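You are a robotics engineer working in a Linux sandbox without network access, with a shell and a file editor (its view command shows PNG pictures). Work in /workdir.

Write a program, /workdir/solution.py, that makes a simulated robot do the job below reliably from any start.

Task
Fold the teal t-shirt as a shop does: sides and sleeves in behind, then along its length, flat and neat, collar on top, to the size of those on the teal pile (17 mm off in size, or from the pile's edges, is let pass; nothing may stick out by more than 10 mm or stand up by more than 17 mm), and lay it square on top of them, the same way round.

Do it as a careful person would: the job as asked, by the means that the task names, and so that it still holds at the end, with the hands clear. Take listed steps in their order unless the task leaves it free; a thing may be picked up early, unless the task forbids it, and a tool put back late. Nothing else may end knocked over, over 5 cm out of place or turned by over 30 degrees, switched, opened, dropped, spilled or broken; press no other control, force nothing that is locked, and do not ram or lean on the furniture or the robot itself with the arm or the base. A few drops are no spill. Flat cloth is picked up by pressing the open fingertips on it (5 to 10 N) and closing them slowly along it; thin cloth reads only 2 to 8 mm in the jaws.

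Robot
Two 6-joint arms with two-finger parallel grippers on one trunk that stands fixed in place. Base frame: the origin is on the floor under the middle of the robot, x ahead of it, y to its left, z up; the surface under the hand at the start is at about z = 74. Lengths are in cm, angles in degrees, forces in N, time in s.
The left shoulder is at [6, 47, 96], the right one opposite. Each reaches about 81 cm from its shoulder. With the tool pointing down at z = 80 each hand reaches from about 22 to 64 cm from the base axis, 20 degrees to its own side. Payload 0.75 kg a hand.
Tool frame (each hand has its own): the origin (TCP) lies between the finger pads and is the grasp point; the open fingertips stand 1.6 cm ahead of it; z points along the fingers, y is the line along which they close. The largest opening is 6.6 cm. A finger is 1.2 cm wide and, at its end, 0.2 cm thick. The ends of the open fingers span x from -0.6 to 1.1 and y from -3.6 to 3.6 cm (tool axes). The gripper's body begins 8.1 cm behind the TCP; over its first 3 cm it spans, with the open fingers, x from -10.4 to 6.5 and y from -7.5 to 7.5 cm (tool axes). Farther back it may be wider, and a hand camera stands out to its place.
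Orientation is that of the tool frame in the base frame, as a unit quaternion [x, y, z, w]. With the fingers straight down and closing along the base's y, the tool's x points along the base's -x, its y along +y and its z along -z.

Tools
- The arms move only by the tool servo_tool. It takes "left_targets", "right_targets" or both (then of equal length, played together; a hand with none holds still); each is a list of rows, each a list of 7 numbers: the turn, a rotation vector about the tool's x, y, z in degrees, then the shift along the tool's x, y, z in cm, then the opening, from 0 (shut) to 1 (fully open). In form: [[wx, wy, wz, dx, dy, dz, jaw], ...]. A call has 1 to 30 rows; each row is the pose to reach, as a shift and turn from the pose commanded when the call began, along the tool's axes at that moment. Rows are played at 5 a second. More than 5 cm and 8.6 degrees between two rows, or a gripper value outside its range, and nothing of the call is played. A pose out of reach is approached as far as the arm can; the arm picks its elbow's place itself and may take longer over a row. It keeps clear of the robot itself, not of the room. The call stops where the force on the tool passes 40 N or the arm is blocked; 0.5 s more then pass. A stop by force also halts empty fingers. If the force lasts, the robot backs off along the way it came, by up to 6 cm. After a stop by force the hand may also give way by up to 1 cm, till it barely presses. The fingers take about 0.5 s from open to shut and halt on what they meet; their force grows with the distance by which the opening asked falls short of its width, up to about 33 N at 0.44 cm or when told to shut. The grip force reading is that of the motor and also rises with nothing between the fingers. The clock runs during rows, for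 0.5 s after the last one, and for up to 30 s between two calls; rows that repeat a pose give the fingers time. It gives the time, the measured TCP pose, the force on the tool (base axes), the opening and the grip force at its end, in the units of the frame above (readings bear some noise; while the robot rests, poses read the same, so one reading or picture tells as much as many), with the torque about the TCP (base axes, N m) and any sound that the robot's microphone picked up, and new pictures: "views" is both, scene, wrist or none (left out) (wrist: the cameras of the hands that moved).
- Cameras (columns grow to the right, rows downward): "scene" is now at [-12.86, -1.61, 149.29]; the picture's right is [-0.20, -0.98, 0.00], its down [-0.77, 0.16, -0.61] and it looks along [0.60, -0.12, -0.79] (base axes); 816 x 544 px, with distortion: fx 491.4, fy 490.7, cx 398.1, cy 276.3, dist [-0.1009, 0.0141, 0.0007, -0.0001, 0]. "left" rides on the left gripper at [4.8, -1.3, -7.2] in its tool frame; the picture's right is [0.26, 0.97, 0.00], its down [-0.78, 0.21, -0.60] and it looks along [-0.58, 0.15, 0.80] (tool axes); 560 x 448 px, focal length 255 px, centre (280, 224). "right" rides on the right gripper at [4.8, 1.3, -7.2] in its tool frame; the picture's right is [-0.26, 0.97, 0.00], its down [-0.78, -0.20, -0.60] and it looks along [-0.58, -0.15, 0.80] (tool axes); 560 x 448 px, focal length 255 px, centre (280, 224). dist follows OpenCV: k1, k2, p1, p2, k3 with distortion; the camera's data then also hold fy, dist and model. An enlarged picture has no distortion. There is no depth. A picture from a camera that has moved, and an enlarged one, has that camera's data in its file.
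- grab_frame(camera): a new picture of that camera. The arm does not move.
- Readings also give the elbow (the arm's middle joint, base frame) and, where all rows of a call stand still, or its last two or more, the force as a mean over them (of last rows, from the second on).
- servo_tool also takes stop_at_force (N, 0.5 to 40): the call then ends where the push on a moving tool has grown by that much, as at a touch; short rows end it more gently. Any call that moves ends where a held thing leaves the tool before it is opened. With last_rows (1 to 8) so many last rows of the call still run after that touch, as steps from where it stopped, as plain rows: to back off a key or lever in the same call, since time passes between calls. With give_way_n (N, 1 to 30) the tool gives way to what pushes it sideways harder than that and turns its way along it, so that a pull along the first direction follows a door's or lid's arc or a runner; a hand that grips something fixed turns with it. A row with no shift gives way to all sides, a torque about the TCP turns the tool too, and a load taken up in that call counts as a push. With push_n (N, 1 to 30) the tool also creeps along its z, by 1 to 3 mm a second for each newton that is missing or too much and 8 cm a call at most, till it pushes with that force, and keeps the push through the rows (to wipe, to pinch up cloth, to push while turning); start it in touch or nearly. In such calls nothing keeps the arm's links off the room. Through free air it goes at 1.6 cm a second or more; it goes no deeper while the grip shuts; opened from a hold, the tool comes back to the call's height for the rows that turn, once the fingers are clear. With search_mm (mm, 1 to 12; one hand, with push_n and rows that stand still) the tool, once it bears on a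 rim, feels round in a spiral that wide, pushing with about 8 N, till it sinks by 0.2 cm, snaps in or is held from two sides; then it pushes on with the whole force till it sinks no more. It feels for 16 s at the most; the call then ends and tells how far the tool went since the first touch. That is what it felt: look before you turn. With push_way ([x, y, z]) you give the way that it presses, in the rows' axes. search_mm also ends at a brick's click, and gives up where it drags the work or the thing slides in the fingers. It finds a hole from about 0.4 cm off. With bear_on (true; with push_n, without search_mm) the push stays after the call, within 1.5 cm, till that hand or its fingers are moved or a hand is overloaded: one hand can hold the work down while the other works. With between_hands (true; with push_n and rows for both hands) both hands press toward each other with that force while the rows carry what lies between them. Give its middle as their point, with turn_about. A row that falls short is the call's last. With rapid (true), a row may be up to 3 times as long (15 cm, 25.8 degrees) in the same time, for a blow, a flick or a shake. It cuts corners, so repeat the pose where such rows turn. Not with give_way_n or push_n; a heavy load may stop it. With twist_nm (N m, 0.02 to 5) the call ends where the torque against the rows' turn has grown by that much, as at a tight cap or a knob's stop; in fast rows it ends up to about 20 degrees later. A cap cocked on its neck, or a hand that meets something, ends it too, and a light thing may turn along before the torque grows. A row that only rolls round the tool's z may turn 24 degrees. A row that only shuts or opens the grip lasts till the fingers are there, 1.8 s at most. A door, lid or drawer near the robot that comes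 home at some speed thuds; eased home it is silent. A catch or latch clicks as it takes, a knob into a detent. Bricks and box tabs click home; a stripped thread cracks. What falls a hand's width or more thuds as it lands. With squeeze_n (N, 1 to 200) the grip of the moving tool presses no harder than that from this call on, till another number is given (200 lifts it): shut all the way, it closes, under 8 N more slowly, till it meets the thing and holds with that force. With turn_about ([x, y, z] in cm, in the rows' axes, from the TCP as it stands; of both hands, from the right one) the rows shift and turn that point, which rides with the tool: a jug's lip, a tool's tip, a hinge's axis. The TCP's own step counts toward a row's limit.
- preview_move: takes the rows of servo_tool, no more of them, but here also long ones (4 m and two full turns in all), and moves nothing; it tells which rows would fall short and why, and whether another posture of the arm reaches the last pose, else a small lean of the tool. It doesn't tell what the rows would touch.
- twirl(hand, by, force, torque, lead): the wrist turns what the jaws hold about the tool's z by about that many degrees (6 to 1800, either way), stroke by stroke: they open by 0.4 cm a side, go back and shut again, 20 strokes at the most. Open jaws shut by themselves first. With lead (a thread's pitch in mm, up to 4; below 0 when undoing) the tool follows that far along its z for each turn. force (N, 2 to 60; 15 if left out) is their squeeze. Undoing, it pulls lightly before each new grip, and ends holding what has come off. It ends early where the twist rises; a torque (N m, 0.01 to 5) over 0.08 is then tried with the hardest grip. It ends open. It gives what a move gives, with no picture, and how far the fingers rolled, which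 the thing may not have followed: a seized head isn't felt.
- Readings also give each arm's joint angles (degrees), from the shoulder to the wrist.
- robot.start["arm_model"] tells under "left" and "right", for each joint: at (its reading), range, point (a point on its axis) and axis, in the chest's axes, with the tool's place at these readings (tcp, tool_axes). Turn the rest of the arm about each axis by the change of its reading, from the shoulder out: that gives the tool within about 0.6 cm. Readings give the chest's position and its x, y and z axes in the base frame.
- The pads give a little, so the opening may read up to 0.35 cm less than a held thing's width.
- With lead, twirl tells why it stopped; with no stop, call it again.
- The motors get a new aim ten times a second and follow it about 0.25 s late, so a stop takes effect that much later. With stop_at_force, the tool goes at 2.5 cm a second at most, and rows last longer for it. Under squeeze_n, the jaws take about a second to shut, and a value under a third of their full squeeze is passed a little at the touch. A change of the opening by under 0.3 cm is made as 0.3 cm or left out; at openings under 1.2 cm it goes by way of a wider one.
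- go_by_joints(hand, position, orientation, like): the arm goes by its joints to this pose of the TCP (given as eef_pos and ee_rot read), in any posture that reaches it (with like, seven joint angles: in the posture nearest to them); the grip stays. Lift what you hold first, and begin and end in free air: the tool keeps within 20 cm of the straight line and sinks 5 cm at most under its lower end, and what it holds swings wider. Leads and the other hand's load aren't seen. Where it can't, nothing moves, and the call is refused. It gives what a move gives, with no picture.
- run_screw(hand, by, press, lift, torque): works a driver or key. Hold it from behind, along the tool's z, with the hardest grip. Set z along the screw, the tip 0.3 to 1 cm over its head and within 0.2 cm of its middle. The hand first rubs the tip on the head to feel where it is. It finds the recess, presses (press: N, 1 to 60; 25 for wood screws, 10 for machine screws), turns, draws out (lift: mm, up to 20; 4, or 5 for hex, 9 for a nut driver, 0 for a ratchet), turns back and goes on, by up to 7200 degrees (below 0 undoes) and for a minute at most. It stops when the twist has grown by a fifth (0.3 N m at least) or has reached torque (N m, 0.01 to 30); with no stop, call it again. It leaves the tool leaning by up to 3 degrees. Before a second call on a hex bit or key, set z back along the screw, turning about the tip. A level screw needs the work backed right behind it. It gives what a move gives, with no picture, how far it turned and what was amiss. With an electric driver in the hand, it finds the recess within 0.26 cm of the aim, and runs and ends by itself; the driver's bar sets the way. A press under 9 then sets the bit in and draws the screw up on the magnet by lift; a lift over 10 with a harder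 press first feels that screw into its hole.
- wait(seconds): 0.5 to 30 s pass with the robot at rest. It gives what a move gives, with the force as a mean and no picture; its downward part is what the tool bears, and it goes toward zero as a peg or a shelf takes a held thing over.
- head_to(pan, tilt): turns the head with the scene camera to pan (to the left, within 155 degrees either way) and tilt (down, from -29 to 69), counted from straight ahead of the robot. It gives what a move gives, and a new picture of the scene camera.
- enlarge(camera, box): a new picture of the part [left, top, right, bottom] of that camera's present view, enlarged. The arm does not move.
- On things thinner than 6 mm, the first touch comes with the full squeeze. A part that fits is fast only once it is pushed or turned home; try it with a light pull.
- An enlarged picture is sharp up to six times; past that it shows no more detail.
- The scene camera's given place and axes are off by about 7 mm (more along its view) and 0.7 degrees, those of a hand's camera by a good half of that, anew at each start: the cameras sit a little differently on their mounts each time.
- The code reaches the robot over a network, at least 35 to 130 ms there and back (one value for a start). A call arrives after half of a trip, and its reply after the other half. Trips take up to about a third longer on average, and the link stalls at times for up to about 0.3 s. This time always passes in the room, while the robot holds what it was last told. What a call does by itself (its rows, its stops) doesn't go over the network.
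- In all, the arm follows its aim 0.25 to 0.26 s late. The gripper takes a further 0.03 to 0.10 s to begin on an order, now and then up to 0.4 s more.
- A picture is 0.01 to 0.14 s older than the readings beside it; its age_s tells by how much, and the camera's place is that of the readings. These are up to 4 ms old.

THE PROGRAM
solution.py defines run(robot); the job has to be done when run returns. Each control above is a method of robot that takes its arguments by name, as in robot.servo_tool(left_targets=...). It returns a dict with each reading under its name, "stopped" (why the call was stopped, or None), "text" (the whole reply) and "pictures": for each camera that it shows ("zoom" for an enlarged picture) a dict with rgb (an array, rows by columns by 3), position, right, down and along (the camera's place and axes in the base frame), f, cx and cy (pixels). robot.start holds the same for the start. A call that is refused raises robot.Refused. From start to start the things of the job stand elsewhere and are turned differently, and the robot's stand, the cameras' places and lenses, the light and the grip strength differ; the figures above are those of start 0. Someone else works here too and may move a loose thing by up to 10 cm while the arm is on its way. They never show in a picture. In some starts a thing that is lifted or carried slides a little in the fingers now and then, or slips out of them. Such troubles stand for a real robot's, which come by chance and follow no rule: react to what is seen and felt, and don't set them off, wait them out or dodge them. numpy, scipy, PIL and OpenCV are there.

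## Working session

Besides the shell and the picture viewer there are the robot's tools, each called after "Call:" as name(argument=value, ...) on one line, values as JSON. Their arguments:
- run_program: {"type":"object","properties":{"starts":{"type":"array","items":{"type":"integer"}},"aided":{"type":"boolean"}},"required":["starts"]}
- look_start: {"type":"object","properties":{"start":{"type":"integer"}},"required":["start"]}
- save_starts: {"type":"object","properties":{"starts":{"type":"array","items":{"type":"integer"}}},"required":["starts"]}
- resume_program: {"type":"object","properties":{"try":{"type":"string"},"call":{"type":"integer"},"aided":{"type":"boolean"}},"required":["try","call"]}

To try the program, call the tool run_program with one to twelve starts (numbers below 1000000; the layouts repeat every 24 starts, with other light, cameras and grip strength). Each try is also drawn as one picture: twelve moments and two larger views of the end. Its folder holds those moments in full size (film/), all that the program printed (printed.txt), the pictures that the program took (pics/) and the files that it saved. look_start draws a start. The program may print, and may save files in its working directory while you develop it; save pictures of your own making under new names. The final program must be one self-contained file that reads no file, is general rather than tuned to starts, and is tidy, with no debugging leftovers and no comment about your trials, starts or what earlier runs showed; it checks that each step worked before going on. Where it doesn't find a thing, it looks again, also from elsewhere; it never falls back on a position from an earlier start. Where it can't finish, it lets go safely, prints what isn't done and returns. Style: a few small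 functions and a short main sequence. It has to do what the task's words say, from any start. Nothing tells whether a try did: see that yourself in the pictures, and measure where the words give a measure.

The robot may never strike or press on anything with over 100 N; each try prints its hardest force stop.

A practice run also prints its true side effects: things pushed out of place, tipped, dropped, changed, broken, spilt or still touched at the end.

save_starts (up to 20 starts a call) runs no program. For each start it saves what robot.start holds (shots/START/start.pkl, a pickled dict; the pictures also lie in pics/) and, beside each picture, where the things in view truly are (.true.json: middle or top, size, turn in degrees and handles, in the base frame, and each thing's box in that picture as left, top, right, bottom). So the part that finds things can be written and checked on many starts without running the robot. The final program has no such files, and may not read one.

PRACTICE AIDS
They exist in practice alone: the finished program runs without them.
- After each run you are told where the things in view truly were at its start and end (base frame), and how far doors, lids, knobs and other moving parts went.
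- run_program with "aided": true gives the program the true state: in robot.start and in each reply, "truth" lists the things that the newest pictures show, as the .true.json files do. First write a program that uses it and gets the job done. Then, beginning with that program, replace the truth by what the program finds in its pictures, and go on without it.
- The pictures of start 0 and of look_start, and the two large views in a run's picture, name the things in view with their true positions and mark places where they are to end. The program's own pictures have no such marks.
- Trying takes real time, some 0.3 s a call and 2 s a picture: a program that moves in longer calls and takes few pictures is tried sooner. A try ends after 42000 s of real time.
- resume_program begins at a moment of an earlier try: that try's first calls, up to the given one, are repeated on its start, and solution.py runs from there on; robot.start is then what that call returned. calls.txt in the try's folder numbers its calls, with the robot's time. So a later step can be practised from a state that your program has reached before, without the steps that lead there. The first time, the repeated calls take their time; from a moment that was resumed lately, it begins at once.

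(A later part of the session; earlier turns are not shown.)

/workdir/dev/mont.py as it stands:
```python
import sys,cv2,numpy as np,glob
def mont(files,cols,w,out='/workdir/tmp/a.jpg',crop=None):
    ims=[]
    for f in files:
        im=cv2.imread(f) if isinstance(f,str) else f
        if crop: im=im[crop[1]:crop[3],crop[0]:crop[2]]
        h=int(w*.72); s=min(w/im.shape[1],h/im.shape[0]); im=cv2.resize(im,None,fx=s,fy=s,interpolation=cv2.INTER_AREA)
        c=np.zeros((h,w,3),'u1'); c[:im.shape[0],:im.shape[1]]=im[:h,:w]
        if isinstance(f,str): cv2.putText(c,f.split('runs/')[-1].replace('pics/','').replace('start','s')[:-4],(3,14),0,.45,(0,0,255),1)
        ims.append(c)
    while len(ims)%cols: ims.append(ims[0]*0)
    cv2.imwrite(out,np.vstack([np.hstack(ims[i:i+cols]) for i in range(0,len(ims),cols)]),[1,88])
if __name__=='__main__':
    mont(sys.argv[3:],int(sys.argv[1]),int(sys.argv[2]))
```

Call:
run_program(starts=[36,37,38,39,40,41,42,43,44,45,46,47], aided=true)

```text
start 36: the program ran to its end; ended at 172 s after 85 calls; force stops 0; side effects: none; picture: runs/013_start36/film.png
truly, at the start (base frame, cm): teal t-shirt middle [43.4, -5.4, 76.2], its own corners (two of the hem, then the upper outer ends) [[38.3, -7.5, 74.3], [43.9, -4.9, 74.2], [46.5, -11.8, 74.1], [39.5, 6.2, 74.1]], the middle of its top edge [48.2, -2.1, 74.2], 22% lying open; folded teal t-shirt middle [49.0, -25.5, 77.1], turned -102.0 degrees; folded teal t-shirt middle [50.0, -25.7, 75.0], turned -104.0 degrees
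truly, at the end (base frame, cm): teal t-shirt middle [44.8, 24.6, 74.5], its own corners (two of the hem, then the upper outer ends) [[29.2, 3.2, 74.5], [55.0, 2.2, 74.2], [66.4, 32.2, 74.1], [44.3, 34.8, 74.8]], the middle of its top edge [44.2, 44.1, 74.2], 83% lying open
truly, parts that move: brown carton right wall turns from 90 (shut) to 0 (open) degrees: 2 at the start, 2 to 2 on the way, 2 at the end; brown carton back top flap turns from 90 (shut) to 0 (open) degrees: 0 at the start, 0 to 0 on the way, 0 at the end; brown carton back wall turns from 90 (shut) to 0 (open) degrees: 178 at the start, 178 to 178 on the way, 178 at the end
the cloth is out of reach

start 37: the program ran to its end; ended at 221 s after 115 calls; force stops 0; side effects: none; picture: runs/013_start37/film.png
truly, at the start (base frame, cm): teal t-shirt middle [50.0, 5.8, 76.2], its own corners (two of the hem, then the upper outer ends) [[44.5, 4.6, 74.3], [50.5, 6.2, 74.2], [51.8, -1.0, 74.1], [48.1, 17.9, 74.2]], the middle of its top edge [55.2, 8.2, 74.2], 22% lying open; folded teal t-shirt middle [55.5, -23.8, 77.1], turned -102.0 degrees; folded teal t-shirt middle [56.5, -24.0, 75.0], turned -105.0 degrees
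truly, at the end (base frame, cm): teal t-shirt middle [57.2, -25.0, 80.0], its own corners (two of the hem, then the upper outer ends) [[60.1, -25.8, 79.1], [58.1, -29.4, 78.8], [65.8, -21.7, 78.3], [70.7, -23.1, 75.4]], the middle of its top edge [67.4, -25.5, 76.4], 25% lying open

start 38: the program ran to its end; ended at 103 s after 55 calls; force stops 0; side effects: none; picture: runs/013_start38/film.png
truly, at the start (base frame, cm): teal t-shirt middle [44.1, -0.5, 76.2], its own corners (two of the hem, then the upper outer ends) [[39.9, -4.3, 74.3], [44.3, 0.1, 74.2], [49.1, -5.5, 74.1], [36.4, 9.1, 74.2]], the middle of its top edge [47.4, 4.2, 74.2], 22% lying open; folded teal t-shirt middle [44.9, -25.2, 77.1], turned -104.0 degrees; folded teal t-shirt middle [45.9, -25.3, 75.0], turned -106.0 degrees
truly, at the end (base frame, cm): teal t-shirt middle [37.8, 22.5, 74.6], its own corners (two of the hem, then the upper outer ends) [[49.4, 25.5, 74.8], [29.9, 48.4, 75.0], [55.0, 34.7, 74.2], [28.0, -2.3, 74.5]], the middle of its top edge [48.3, 10.0, 74.2], 61% lying open
no diag fit

start 39: the program ran to its end; ended at 268 s after 135 calls; force stops 0; side effects: none; picture: runs/013_start39/film.png
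truly, at the start (base frame, cm): teal t-shirt middle [55.7, 6.9, 76.2], its own corners (two of the hem, then the upper outer ends) [[52.0, 2.7, 74.3], [55.8, 7.6, 74.2], [61.2, 2.5, 74.1], [47.0, 15.6, 74.2]], the middle of its top edge [58.5, 11.9, 74.2], 22% lying open; folded teal t-shirt middle [54.7, -14.6, 77.1], turned -118.0 degrees; folded teal t-shirt middle [55.6, -14.3, 75.0], turned -121.0 degrees
truly, at the end (base frame, cm): teal t-shirt middle [43.4, 20.8, 74.8], its own corners (two of the hem, then the upper outer ends) [[51.5, -2.5, 74.9], [39.1, 0.2, 75.3], [48.3, 29.5, 74.7], [40.5, 26.6, 77.9]], the middle of its top edge [45.9, 40.7, 74.2], 51% lying open
no grip

start 40: the program ran to its end; ended at 229 s after 124 calls; force stops 0; side effects: none; picture: runs/013_start40/film.png
truly, at the start (base frame, cm): teal t-shirt middle [42.4, 6.3, 76.2], its own corners (two of the hem, then the upper outer ends) [[37.3, 4.2, 74.3], [42.9, 6.8, 74.2], [45.4, -0.1, 74.1], [38.6, 18.0, 74.1]], the middle of its top edge [47.2, 9.6, 74.2], 22% lying open; folded teal t-shirt middle [40.8, -31.3, 77.1], turned -84.0 degrees; folded teal t-shirt middle [42.0, -30.4, 75.0], turned -86.0 degrees
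truly, at the end (base frame, cm): teal t-shirt middle [41.5, -32.2, 80.1], its own corners (two of the hem, then the upper outer ends) [[48.3, -23.7, 79.1], [49.1, -37.2, 78.3], [44.6, -27.5, 82.3], [45.6, -32.9, 79.5]], the middle of its top edge [51.2, -30.2, 78.8], 26% lying open

start 41: the program ran to its end; ended at 121 s after 65 calls; force stops 0; side effects: none; picture: runs/013_start41/film.png
truly, at the start (base frame, cm): teal t-shirt middle [46.7, 12.3, 76.2], its own corners (two of the hem, then the upper outer ends) [[41.4, 10.7, 74.3], [47.2, 12.8, 74.2], [49.1, 5.7, 74.1], [44.0, 24.3, 74.1]], the middle of its top edge [51.8, 15.1, 74.2], 22% lying open; folded teal t-shirt middle [47.5, -25.6, 77.1], turned -104.0 degrees; folded teal t-shirt middle [48.5, -25.6, 75.0], turned -107.0 degrees
truly, at the end (base frame, cm): teal t-shirt middle [35.1, 18.7, 74.9], its own corners (two of the hem, then the upper outer ends) [[32.5, 43.7, 74.7], [41.2, 19.3, 75.8], [35.2, 0.6, 75.4], [54.1, 25.0, 74.1]], the middle of its top edge [39.8, 3.2, 74.2], 51% lying open
no diag fit

start 42: the program ran to its end; ended at 284 s after 147 calls; force stops 0; side effects: none; picture: runs/013_start42/film.png
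truly, at the start (base frame, cm): teal t-shirt middle [46.6, 13.2, 76.2], its own corners (two of the hem, then the upper outer ends) [[42.3, 9.8, 74.3], [46.9, 13.9, 74.2], [51.3, 8.0, 74.1], [39.6, 23.4, 74.2]], the middle of its top edge [50.2, 17.8, 74.2], 22% lying open; folded teal t-shirt middle [52.2, -17.7, 77.1], turned -102.0 degrees; folded teal t-shirt middle [53.2, -17.8, 75.0], turned -105.0 degrees
truly, at the end (base frame, cm): teal t-shirt middle [53.5, -18.4, 80.1], its own corners (two of the hem, then the upper outer ends) [[62.0, -14.2, 78.3], [57.0, -23.6, 78.5], [55.1, -16.3, 81.9], [64.9, -22.3, 80.7]], the middle of its top edge [60.6, -16.5, 78.3], 26% lying open

start 43: the program ran to its end; ended at 213 s after 114 calls; force stops 0; side effects: none; picture: runs/013_start43/film.png
truly, at the start (base frame, cm): teal t-shirt middle [51.6, 6.7, 76.2], its own corners (two of the hem, then the upper outer ends) [[47.0, 3.5, 74.3], [51.9, 7.4, 74.2], [56.0, 1.3, 74.1], [45.1, 17.2, 74.2]], the middle of its top edge [55.4, 11.0, 74.2], 22% lying open; folded teal t-shirt middle [43.9, -29.7, 77.1], turned -101.0 degrees; folded teal t-shirt middle [44.9, -29.9, 75.0], turned -103.0 degrees
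truly, at the end (base frame, cm): teal t-shirt middle [44.0, -29.7, 79.7], its own corners (two of the hem, then the upper outer ends) [[51.4, -26.7, 78.7], [48.1, -37.2, 80.4], [52.1, -27.4, 79.5], [45.7, -37.8, 80.0]], the middle of its top edge [56.3, -29.5, 77.3], 28% lying open

start 44: the program ran to its end; ended at 211 s after 103 calls; force stops 0; side effects: none; picture: runs/013_start44/film.png
truly, at the start (base frame, cm): teal t-shirt middle [46.8, -10.6, 76.2], its own corners (two of the hem, then the upper outer ends) [[41.9, -13.3, 74.3], [47.2, -10.0, 74.2], [50.5, -16.6, 74.1], [41.7, 0.6, 74.1]], the middle of its top edge [51.2, -6.8, 74.2], 22% lying open; folded teal t-shirt middle [41.0, -39.8, 77.1], turned -89.0 degrees; folded teal t-shirt middle [42.0, -39.4, 75.0], turned -91.0 degrees
truly, at the end (base frame, cm): teal t-shirt middle [46.2, 20.0, 74.8], its own corners (two of the hem, then the upper outer ends) [[51.8, -1.9, 74.2], [33.4, -0.6, 75.2], [49.5, 29.4, 74.8], [60.7, 26.0, 74.1]], the middle of its top edge [45.3, 38.9, 74.2], 68% lying open; brown carton right bottom flap middle [27.8, 85.0, 74.5], turned to -0.0 degrees (shut 90.0, open 0.0)
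truly, parts that move: brown carton right bottom flap turns from 90 (shut) to 0 (open) degrees: -0 at the start, -0 to -0 on the way, -0 at the end; brown carton right wall turns from 90 (shut) to 0 (open) degrees: 2 at the start, 2 to 2 on the way, 2 at the end; brown carton back bottom flap turns from 90 (shut) to 0 (open) degrees: 0 at the start, 0 to 0 on the way, 0 at the end; brown carton back top flap turns from 90 (shut) to 0 (open) degrees: 0 at the start, 0 to 0 on the way, 0 at the end; brown carton back wall turns from 90 (shut) to 0 (open) degrees: 178 at the start, 178 to 178 on the way, 178 at the end
the cloth is out of reach

start 45: the program ran to its end; ended at 197 s after 99 calls; force stops 0; side effects: none; picture: runs/013_start45/film.png
truly, at the start (base frame, cm): teal t-shirt middle [45.4, -3.2, 76.2], its own corners (two of the hem, then the upper outer ends) [[40.5, -5.8, 74.3], [45.8, -2.6, 74.2], [49.0, -9.3, 74.1], [40.5, 8.0, 74.2]], the middle of its top edge [49.8, 0.5, 74.2], 22% lying open; folded teal t-shirt middle [42.4, -45.6, 77.1], turned -118.0 degrees; folded teal t-shirt middle [43.3, -45.2, 75.0], turned -121.0 degrees
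truly, at the end (base frame, cm): teal t-shirt middle [72.9, 20.4, 75.7], its own corners (two of the hem, then the upper outer ends) [[68.0, -1.1, 74.5], [69.5, 0.8, 76.6], [78.1, 27.1, 74.1], [67.9, 28.4, 74.1]], the middle of its top edge [75.0, 38.9, 74.5], 29% lying open; folded teal t-shirt middle [42.4, -45.6, 77.1], turned -118.0 degrees; brown carton right bottom flap middle [22.8, 85.0, 74.5], turned to -0.0 degrees (shut 90.0, open 0.0); brown carton right wall middle [31.5, 85.0, 74.5], turned to 2.0 degrees (shut 90.0, open 0.0)
truly, parts that move: brown carton right wall turns from 90 (shut) to 0 (open) degrees: 2 at the start, 2 to 2 on the way, 2 at the end; brown carton back bottom flap turns from 90 (shut) to 0 (open) degrees: 0 at the start, 0 to 0 on the way, 0 at the end; brown carton right bottom flap turns from 90 (shut) to 0 (open) degrees: -0 at the start, -0 to -0 on the way, -0 at the end; brown carton back top flap turns from 90 (shut) to 0 (open) degrees: 0 at the start, 0 to 0 on the way, 0 at the end; brown carton back wall turns from 90 (shut) to 0 (open) degrees: 178 at the start, 178 to 178 on the way, 178 at the end
lay

start 46: the program ran to its end; ended at 131 s after 66 calls; force stops 0; side effects: none; picture: runs/013_start46/film.png
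truly, at the start (base frame, cm): teal t-shirt middle [39.5, 7.6, 76.2], its own corners (two of the hem, then the upper outer ends) [[34.1, 6.1, 74.3], [40.0, 8.1, 74.2], [41.8, 0.9, 74.1], [37.0, 19.6, 74.1]], the middle of its top edge [44.6, 10.3, 74.2], 22% lying open; folded teal t-shirt middle [52.6, -20.5, 77.1], turned -59.0 degrees; folded teal t-shirt middle [53.2, -20.0, 75.0], turned -62.0 degrees
truly, at the end (base frame, cm): teal t-shirt middle [34.6, 17.7, 75.1], its own corners (two of the hem, then the upper outer ends) [[45.1, 33.7, 74.2], [29.2, 41.4, 74.2], [49.1, 16.8, 74.5], [39.6, 1.2, 74.1]], the middle of its top edge [30.5, 1.5, 74.9], 45% lying open
no diag fit

start 47: the program ran to its end; ended at 134 s after 66 calls; force stops 0; side effects: none; picture: runs/013_start47/film.png
truly, at the start (base frame, cm): teal t-shirt middle [47.3, 6.5, 76.2], its own corners (two of the hem, then the upper outer ends) [[41.9, 4.9, 74.3], [47.8, 7.0, 74.2], [49.6, -0.2, 74.1], [44.7, 18.5, 74.1]], the middle of its top edge [52.4, 9.2, 74.2], 22% lying open; folded teal t-shirt middle [41.6, -23.8, 77.1], turned -120.0 degrees; folded teal t-shirt middle [42.4, -23.5, 75.0], turned -122.0 degrees
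truly, at the end (base frame, cm): teal t-shirt middle [35.4, 19.8, 74.9], its own corners (two of the hem, then the upper outer ends) [[32.9, 45.2, 74.2], [41.7, 30.6, 74.2], [30.7, -2.7, 74.6], [53.5, 25.3, 74.2]], the middle of its top edge [40.6, 3.5, 74.2], 51% lying open
no diag fit
```

```bash
cd /workdir && python3 -c "
import sys,glob; sys.path.insert(0,'dev')
from mont import *
fs=[f for s in (37,40,42,43) for t in ('z_oneside','z_strip','z_half','z_end') for f in sorted(glob.glob(f'runs/013_start{s}/*_{t}.png'))]
mont(fs,4,460)
"; for s in 36 37 38 39 40 41 42 43 44 45 46 47; do echo == $s; grep -v "^  t=\|dump\|edge\| area\| D \|err" runs/013_start$s/log.txt | cut -c1-130 | sed 's/\([0-9]\.[0-9][0-9]\)[0-9]*/\1/g'; done
```

```text
== 36
[0] variant {'HEMSWEEP': False, 'PREDRAG': False, 'ARCH': 10, 'BITE': 2.6, 'TILT': 6}
[1347] length 49.65
[2274] fit [50.36 37.23] 35.98 0.36 0.01
[2748] fit [45.88 42.45] 77.23 0.31
[2748] parts [46.16 42.29 76.39  0.84 45.88 42.45 77.23  0.    0.   72.78  0.98]
[2748] face 0.04 0.04
[3144] fit [45.66 41.99] 84.33 0.45
[3144] parts [45.41 41.89 83.2   0.81 47.34 42.41 81.8   1.    1.   81.12  0.95]
[3144] face 0.01 0.01
[3435] fit [44.13 46.18] 87.89 0.51
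[3435] parts [45.86 45.73 84.49  0.84 43.89 46.24 88.21  1.    1.   75.51  0.78]
[3435] face 0.06 0.02
[3435] TROUBLE the cloth is out of reach
== 37
[0] variant {'HEMSWEEP': False, 'PREDRAG': True, 'ARCH': 6.5, 'BITE': 2.6, 'TILT': 6}
[1430] length 47.67
[2308] fit [50.38 35.88] 37.65 0.42 0.00
[2800] fit [45.82 43.04] 77.21 0.52
[2800] parts [45.55 41.64 80.45  0.82 47.5  43.15 74.54  0.99  0.96 78.13  0.96]
[2800] face 0.03 0.03
[3392] fit [44.6  42.02] 86.21 0.55
[3392] parts [45.56 41.55 85.17  0.77 44.47 42.14 86.57  1.    1.   83.21  0.85]
[3392] face 0.00
[3637] box [44.84 41.51] 82.02 42.95 18.53 [19.14 43.28]
[3918] box [43.16 26.88] 81.70 25.38 19.79 [22.09 25.52]
== 38
[0] variant {'HEMSWEEP': True, 'PREDRAG': False, 'ARCH': 14, 'BITE': 3.8, 'TILT': 6}
[1039] length 50.05
[1911] fit [55.41 39.54] 44.29 0.15 0.00
[1911] TROUBLE no diag fit
== 39
[0] variant {'HEMSWEEP': False, 'PREDRAG': True, 'ARCH': 10, 'BITE': 3.8, 'TILT': 6}
[1254] length 49.86
[2114] fit [49.3  38.32] 38.15 0.40 0.00
[2779] fit [44.84 44.41] 82.07 0.30
[2779] parts [45.03 44.19 83.03  0.81 53.34 48.42 63.06  0.66  0.39 78.4   0.96]
[2779] face 0.05 0.05
[3066] fit [46.31 43.47] 80.40 0.62
[3066] parts [46.22 43.29 80.11  0.82 47.58 43.62 78.54  1.    1.   82.29  0.96]
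[3066] face 0.02 0.02
[3476] fit [45.26 45.34] 80.63 0.55
[3476] parts [46.01 45.06 79.22  0.82 44.14 45.64 82.76  1.    1.   77.51  0.95]
[3477] face 0.04 0.01
[4065] fit [44.27 42.25] 86.21 0.42
[4065] parts [45.28 42.01 82.16  0.74 44.49 42.43 85.96  1.    1.   78.63  0.85]
[4065] face 0.01
[4342] box [44.25 42.26] 89.25 54.32 13.82 [19.48 63.72]
[4387] MISS {'left': 0.0}
[4431] MISS {'left': 0.0}
[4476] MISS {'left': 0.0}
[4493] TROUBLE no grip
== 40
[0] variant {'HEMSWEEP': False, 'PREDRAG': False, 'ARCH': 6.5, 'BITE': 2.6, 'TILT': 14}
[1025] length 48.03
[1825] fit [52.55 34.52] 32.04 0.52 0.00
[2470] fit [45.06 43.05] 81.69 0.62
[2470] parts [45.39 42.27 81.86  0.82 46.37 43.19 79.74  0.99  0.96 85.08  0.95]
[2470] face 0.05 0.03
[3039] fit [46.18 42.56] 83.55 0.46
[3039] parts [47.06 42.09 80.99  0.69 46.99 42.59 82.18  0.97  0.93 76.07  0.78]
[3039] face 0.01
[3349] box [44.91 42.33] 84.25 43.15 18.70 [19.65 43.8 ]
[3602] box [44.45 42.08] 87.03 22.40 19.53 [21.81 22.54]
[3816] box [43.04 23.24] -290.17 22.18 18.78 [20.72 22.67]
== 41
[0] variant {'HEMSWEEP': True, 'PREDRAG': True, 'ARCH': 14, 'BITE': 2.6, 'TILT': 14}
[1294] length 46.66
[1954] length 42.94
[2708] fit [48.8  46.75] 61.43 0.14 0.00
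[2708] TROUBLE no diag fit
== 42
[0] variant {'HEMSWEEP': False, 'PREDRAG': False, 'ARCH': 10, 'BITE': 3.8, 'TILT': 14}
[1282] length 50.03
[2213] fit [49.25 37.13] 34.66 0.41 0.00
[2751] fit [44.42 41.63] 81.93 0.29
[2751] parts [44.88 41.51 81.56  0.84 51.08 46.05 65.91  0.55  0.21 78.49  0.93]
[2751] face 0.04 0.04
[3178] fit [46.16 41.91] 76.53 0.59
[3178] parts [45.76 41.47 78.2   0.85 47.98 42.12 73.73  1.    1.   77.71  0.95]
[3178] face 0.01 0.01
[3523] fit [45.42 44.27] 80.22 0.58
[3523] parts [45.64 44.2  80.09  0.82 46.15 44.52 79.14  1.    1.   73.6   0.82]
[3523] face 0.05 0.03
[3996] fit [43.93 43.2 ] 83.20 0.42
[3996] parts [44.38 42.81 81.39  0.71 44.45 43.35 82.44  1.    1.   75.49  0.73]
[3996] face 0.00
[4253] box [45.33 42.86] 80.77 43.54 18.65 [19.62 43.86]
[4445] box [45.1  42.37] 80.68 23.41 20.98 [22.19 23.54]
[4719] box [43.28 23.2 ] -289.82 22.98 20.42 [21.28 23.45]
== 43
[0] variant {'HEMSWEEP': False, 'PREDRAG': True, 'ARCH': 6.5, 'BITE': 3.8, 'TILT': 14}
[1292] length 49.69
[2179] fit [50.93 36.79] 37.48 0.40 0.00
[2704] fit [45.85 43.47] 76.90 0.53
[2704] parts [45.45 42.52 79.79  0.82 46.73 43.53 75.22  0.99  0.96 76.75  0.96]
[2704] face 0.05 0.05
[3221] fit [45.99 42.91] 84.67 0.56
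[3221] parts [46.01 43.38 82.85  0.79 45.69 42.79 85.47  0.99  0.96 82.85  0.96]
[3221] face 0.01
[3494] box [44.77 43.47] 82.90 44.31 17.75 [18.99 44.95]
[3767] box [44.03 25.61] 78.69 24.71 19.10 [19.96 25.02]
== 44
[0] variant {'HEMSWEEP': False, 'PREDRAG': False, 'ARCH': 14, 'BITE': 2.6, 'TILT': 6}
[1035] length 50.99
[2112] fit [50.16 37.79] 35.43 0.41 0.00
[2658] fit [44.97 43.41] 83.61 0.29
[2658] parts [45.51 43.29 81.43  0.85 44.97 43.41 83.62  0.    0.   81.98  0.93]
[2658] face 0.04 0.04
[3062] fit [51.08 42.67] 77.79 0.36
[3062] parts [49.93 41.67 69.42  0.84 42.04 42.76 88.19  0.97  0.93 77.8   0.04]
[3062] face 0.02 0.01
[3569] fit [49.8  39.85] 69.69 0.32
[3569] parts [49.7  39.04 73.36  0.84 50.64 43.26 70.53  0.73  0.57 59.71  0.69]
[3569] face 0.03 0.03
[4117] fit [52.27 42.32] 85.05 0.33
[4117] parts [53.43 38.69 70.    0.4  47.3  41.84 90.64  0.25  0.11 85.05  0.  ]
[4117] face 0.00
[4121] TROUBLE the cloth is out of reach
== 45
[0] variant {'HEMSWEEP': True, 'PREDRAG': True, 'ARCH': 10, 'BITE': 2.6, 'TILT': 6}
[1065] length 49.28
[2034] fit [50.68 36.95] 38.52 0.41 0.00
[2640] fit [51.  45.7] 62.77 0.37
[2640] parts [47.83 41.92 75.09  0.79 53.07 45.1  59.16  0.99  0.96 69.81  0.96]
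[2640] face 0.01 0.00
[2966] fit [48.52 42.01] 75.40 0.56
[2966] parts [47.43 41.87 77.98  0.9  50.23 42.18 72.94  1.    1.   78.21  0.69]
[2966] face 0.02 0.01
[3373] fit [45.31 44.94] 81.81 0.63
[3373] parts [45.59 45.21 80.57  0.84 45.98 44.89 80.65  1.    1.   80.88  0.96]
[3373] face 0.04 0.04
[3701] TROUBLE lay
== 46
[0] variant {'HEMSWEEP': False, 'PREDRAG': False, 'ARCH': 6.5, 'BITE': 3.8, 'TILT': 6}
[1085] length 39.88
[2086] length 38.95
[2752] fit [54.5  41.78] 70.71 0.16 0.00
[2752] TROUBLE no diag fit
== 47
[0] variant {'HEMSWEEP': False, 'PREDRAG': True, 'ARCH': 14, 'BITE': 3.8, 'TILT': 6}
[1162] length 46.03
[1872] length 42.93
[2810] fit [45.66 47.18] 67.38 0.17 0.00
[2810] TROUBLE no diag fit
```

View /workdir/tmp/a.jpg

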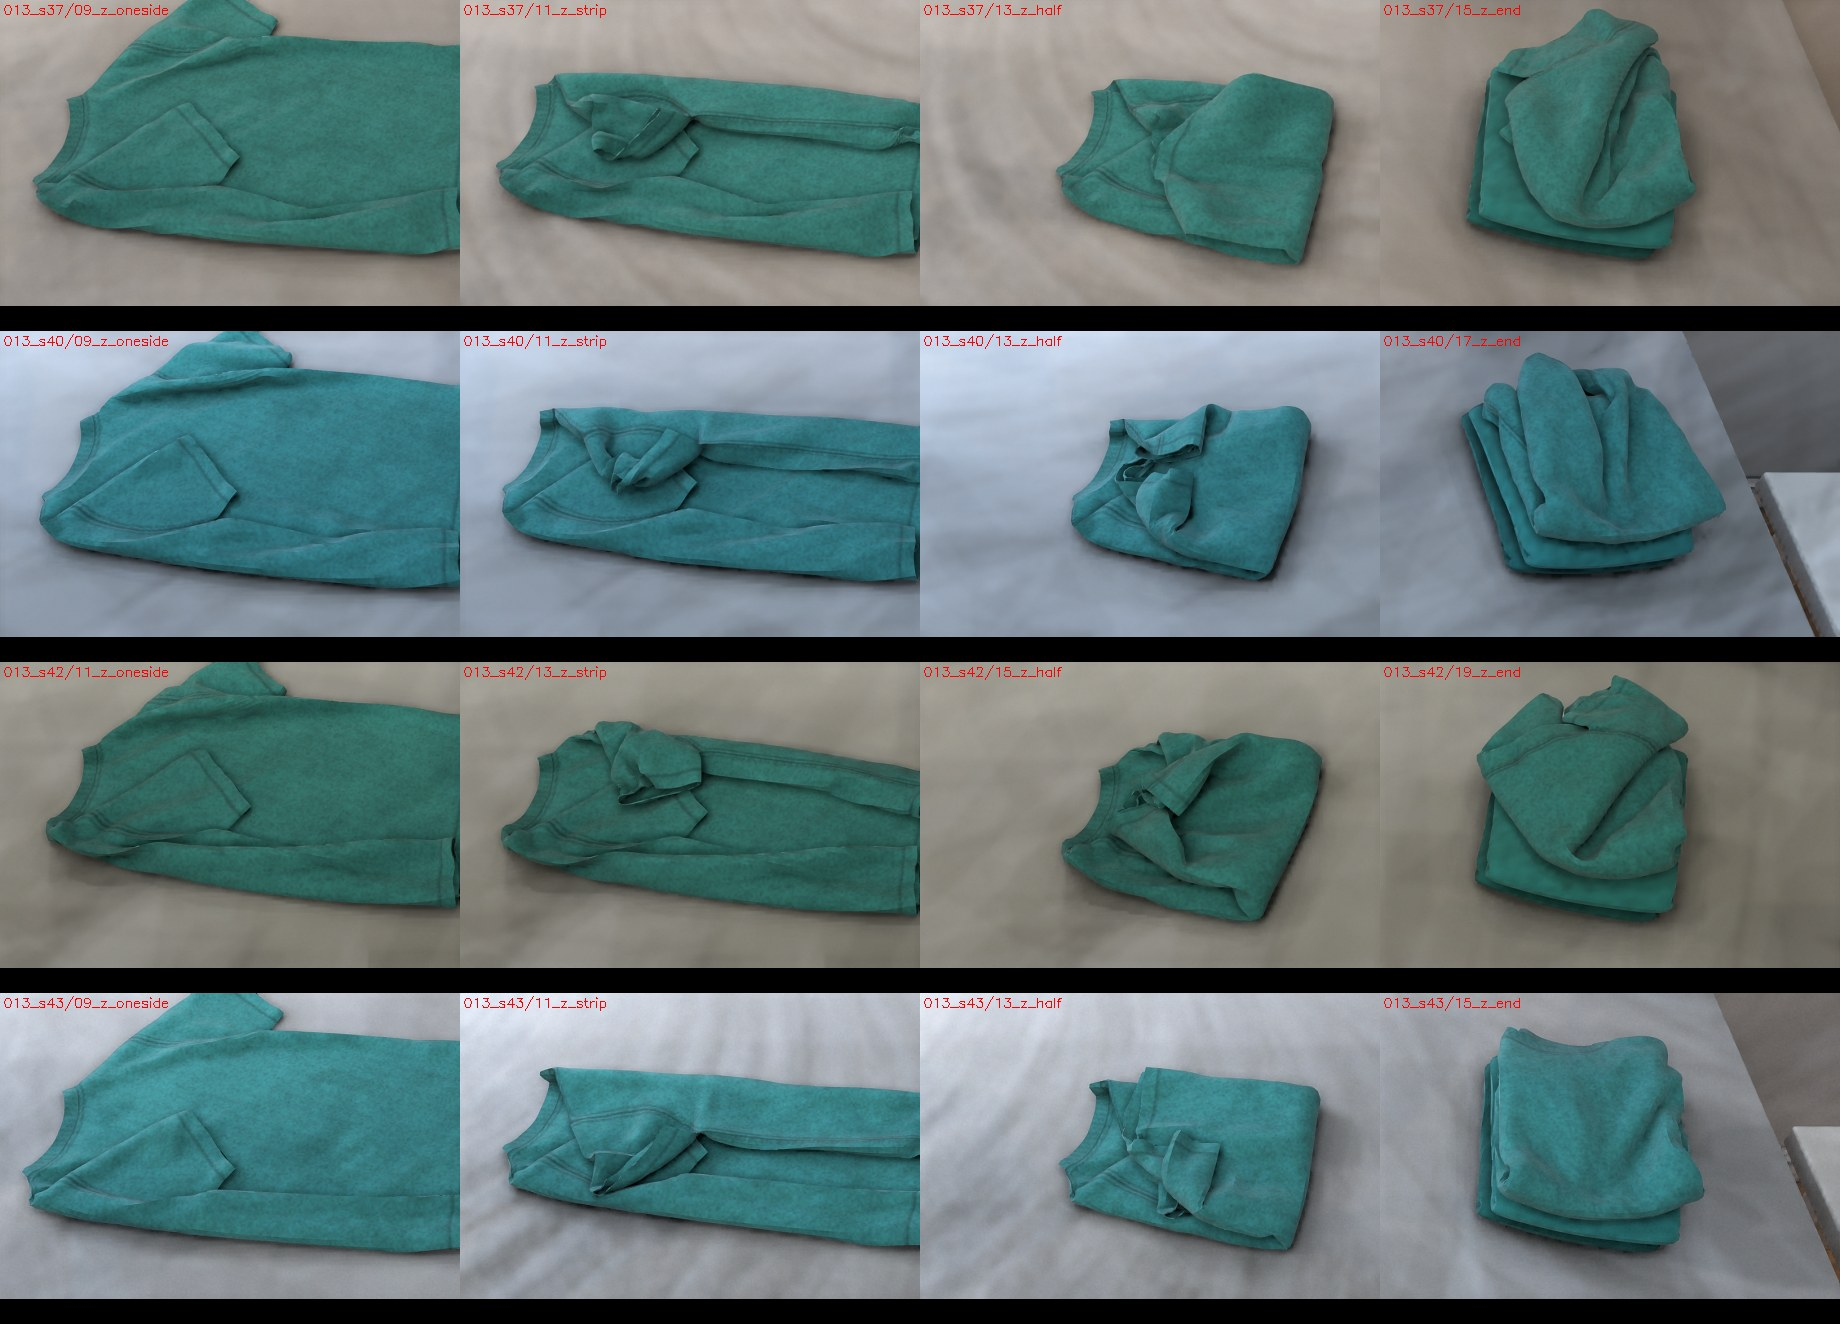

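```bash
cd /workdir && ls runs/013_start43/pics/*.png | tail -32 | xargs -n1 basename | tr '\n' ' '; python3 - <<'E'
import sys,glob; sys.path.insert(0,'dev')
from mont import *
ims=[]
for s in (43,40,42,37):
    sc=sorted(glob.glob(f'runs/013_start{s}/pics/*_scene.png')); r=sorted(glob.glob(f'runs/013_start{s}/pics/*_right.png'))
    for f,box in ((sc[-2],(400,40,816,400)),(sc[-1],(400,100,760,400))):
        im=cv2.imread(f)[box[1]:box[3],box[0]:box[2]]; ims.append(im)
    ims+= [r[-5],r[-4]]
mont(ims,4,460)
E
tail -42 runs/013_start43/log.txt | grep "  t=" | cut -c1-200
```

```text
066_left.png 067_scene.png 072_zoom.png 078_right.png 084_left.png 085_scene.png 087_right.png 087_scene.png 091_zoom.png 092_zoom.png 098_left.png 098_right.png 099_left.png 099_right.png 099_scene.png 103_zoom.png 104_zoom.png 110_left.png 111_scene.png 112_left.png 112_scene.png 116_zoom.png 117_zoom.png 123_right.png 124_right.png 124_scene.png 125_right.png 125_scene.png 129_zoom.png 130_zoom.png 131_right.png 132_right.png   t=164.2 | r [ 24. -64.  38.] e[-0.2 -0.1 -0.5] lean0 F[-2  2 -4] o6.58 g0 | l [24. 64. 38.] e[-0.1 -0.2 -0.3] lean0 F[-2 -2 -4] o6.59 g0
  t=167.5 | l [39.4 -0.1  8.3] e[0.1 0.1 0.2] lean4 F[-6  8  0] o4.80 g0
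  t=168.7 | l [39.4 -0.1  2.1] e[ 0.3 -0.1  0.6] lean4 F[ 1 -2  2] o4.80 g0
  t=169.6 | l [39.   0.  -0.9] e[ 0.5 -0.1  0.8] lean4 F[ 2 -3  7] o4.82 g0
  t=171.0 | l [39.8  3.5 -0.9] e[ 0.2 -0.9  0.9] lean4 F[ 4 -8 10] o0.26 g18
  t=172.0 | l [39.6  2.3  2.7] e[ 0.1  0.6 -1.3] lean4 F[-2  3 -1] o0.26 g18
  t=174.4 | l [ 37.4 -15.6   7. ] e[ 0.3  0.5 -0.3] lean33 F[-4  9  1] o0.26 g18
  t=178.4 | l [41.7 18.5  2.1] e[ 0.2 -0.4  0.8] lean21 F[ 1 -1  2] o0.26 g18
  t=179.2 | l [41.5 18.9  2.1] e[ 0.1 -0.4  0.4] lean21 F[ 2 -1  2] o0.26 g18
  t=181.0 | l [41.8 21.9  7.1] e[-0.3 -0.1 -1. ] lean21 F[ 1 -2 -2] o2.94 g0
  t=183.3 | l [24. 64. 38.] e[-0.1 -0.1 -0.2] lean0 F[-1 -2 -3] o6.59 g0
  t=186.5 | r [39.3  2.4  8.9] e[ 0.1 -0.1  0.8] lean14 F[-2 -2  0] o5.78 g0
  t=187.7 | r [39.3  2.4  2.7] e[0.3 0.2 0.7] lean14 F[-1  0  2] o5.78 g0
  t=188.6 | r [39.   2.2 -0.5] e[0.5 0.3 1.2] lean14 F[ 2  1 14] o5.82 g1
  t=190.1 | r [39.4  5.9 -0.9] e[0.5 0.3 1.4] lean14 F[-5 -9  7] o0.64 g18
  t=191.1 | r [39.9  5.1  2.7] e[-0.3 -0.2 -1.8] lean14 F[ 6  9 -2] o0.61 g17
  t=197.5 | r [ 57.  -32.2  29.9] e[-0.1 -0.   0.1] lean7 F[-9 -2 -5] o0.54 g16
  t=201.1 | r [ 35.5 -28.1   5.5] e[0.3 0.2 0.6] lean16 F[1 0 2] o0.54 g16
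  t=201.9 | r [ 35.2 -28.3   5.5] e[0.2 0.2 0.2] lean16 F[2 2 2] o0.54 g16
  t=203.7 | r [ 32.3 -27.7  10.5] e[-0.3 -0.3 -0.7] lean16 F[ 0 -1 -4] o2.94 g0
  t=205.9 | r [ 24. -64.  38.] e[-0.3  0.1 -0.7] lean0 F[-2  2 -2] o6.54 g0
  t=208.5 | r [ 27.  -25.9  13. ] e[0.3 0.2 0.8] lean0 F[1 1 1] o6.54 g0
  t=210.8 | r [ 47.1 -13.   13. ] e[0.  0.3 0.8] lean0 F[2 1 2] o6.54 g0
  t=213.2 | r [ 24. -64.  38.] e[-0.3  0.3 -0.7] lean0 F[-2  2 -4] o6.54 g0
```

View /workdir/tmp/a.jpg

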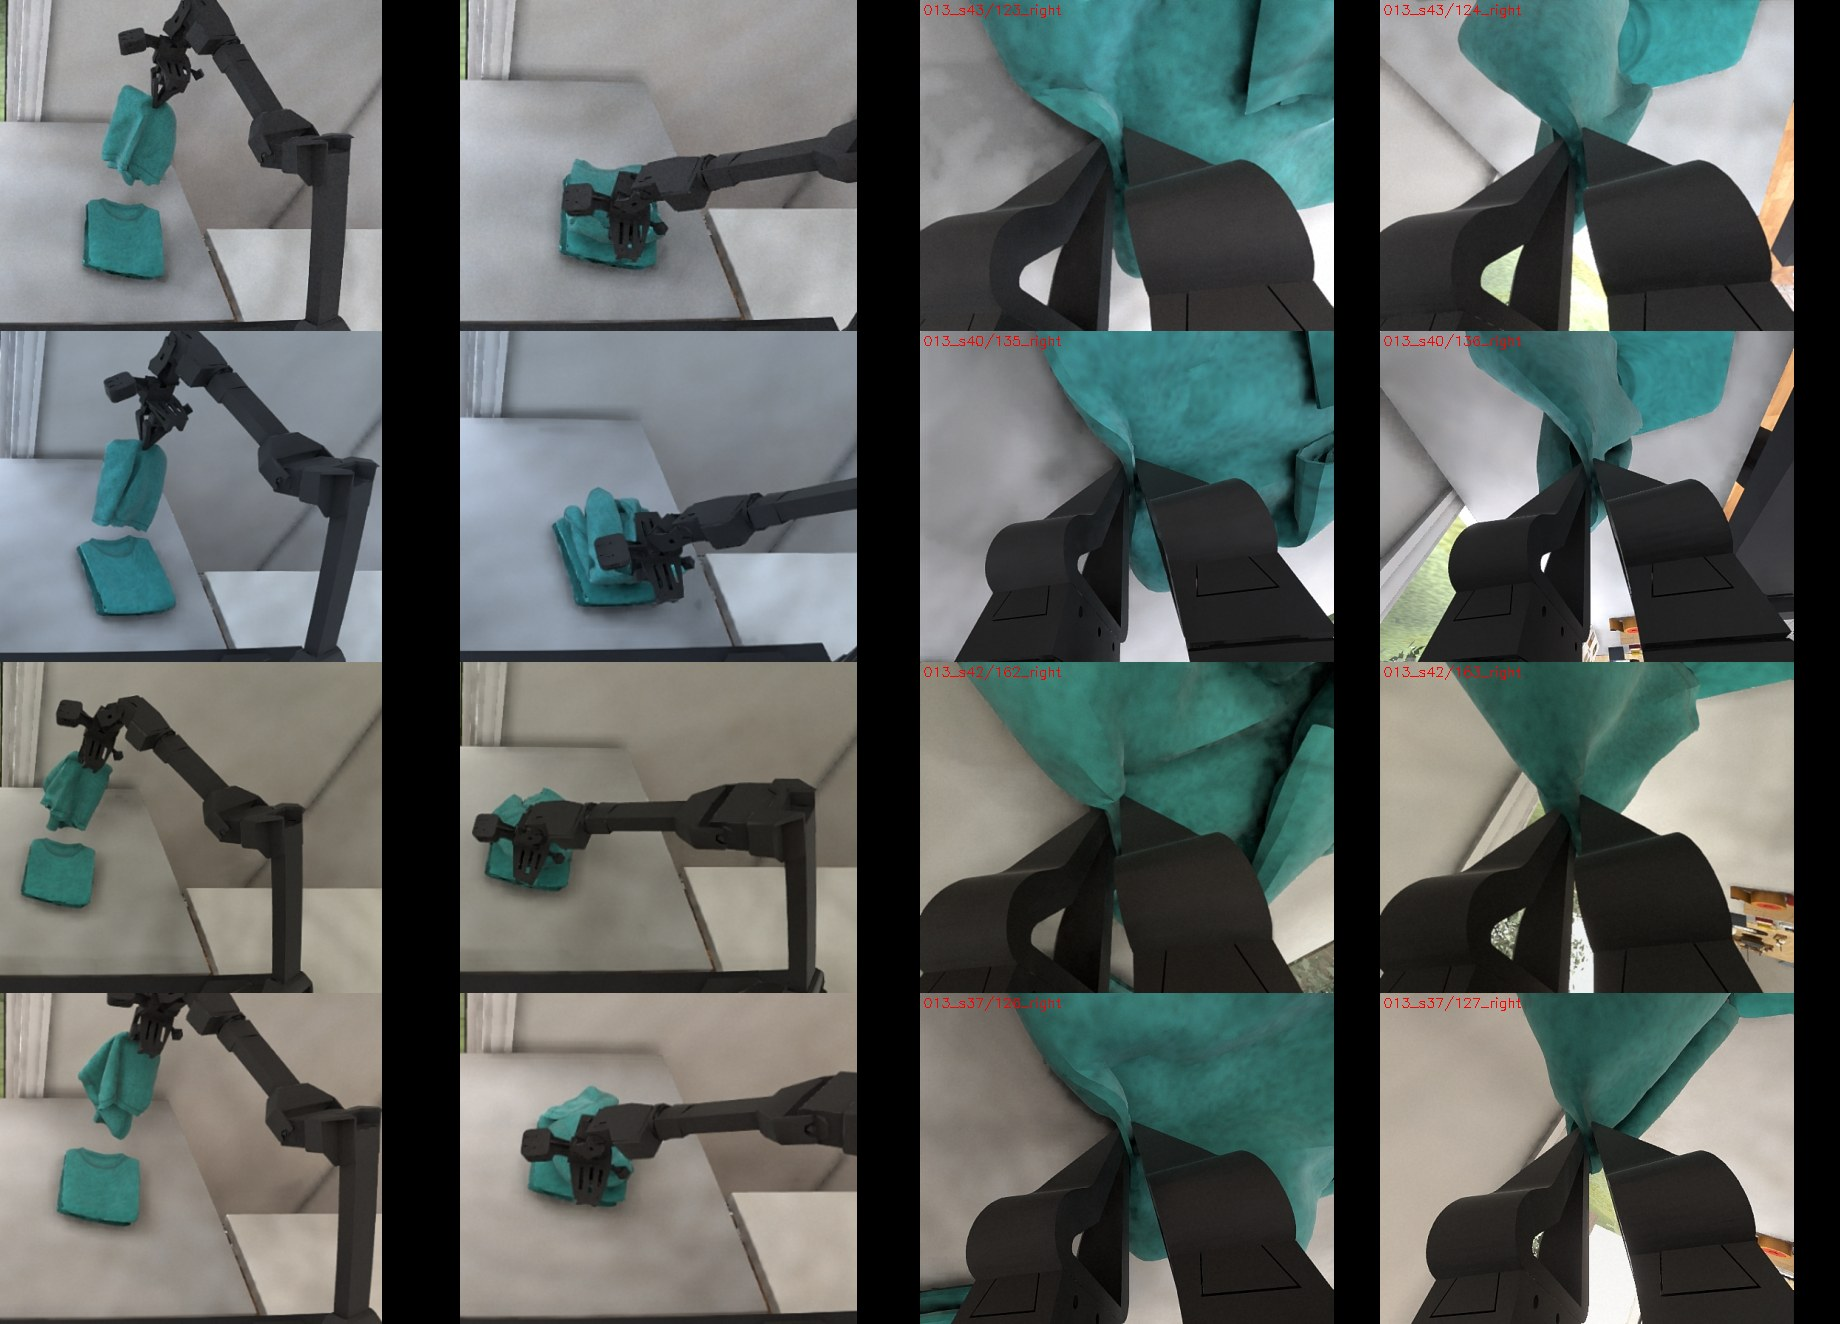

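```bash
cd /workdir && python3 - <<'E'
import sys,glob; sys.path.insert(0,'dev')
from mont import *
G=lambda p: sorted(glob.glob('runs/013_start'+p))
fs=G('40/*z_half.png')+G('40/*z_dragged.png')+G('42/*z_dragged.png')+G('43/*z_pile.png')+G('43/pics/13[12]_right.png')+G('43/pics/11[012]_left.png')+G('43/pics/11[12]_scene.png')+G('43/pics/099_left.png')
mont(fs,4,460)
E
```

```text
(no output)
```

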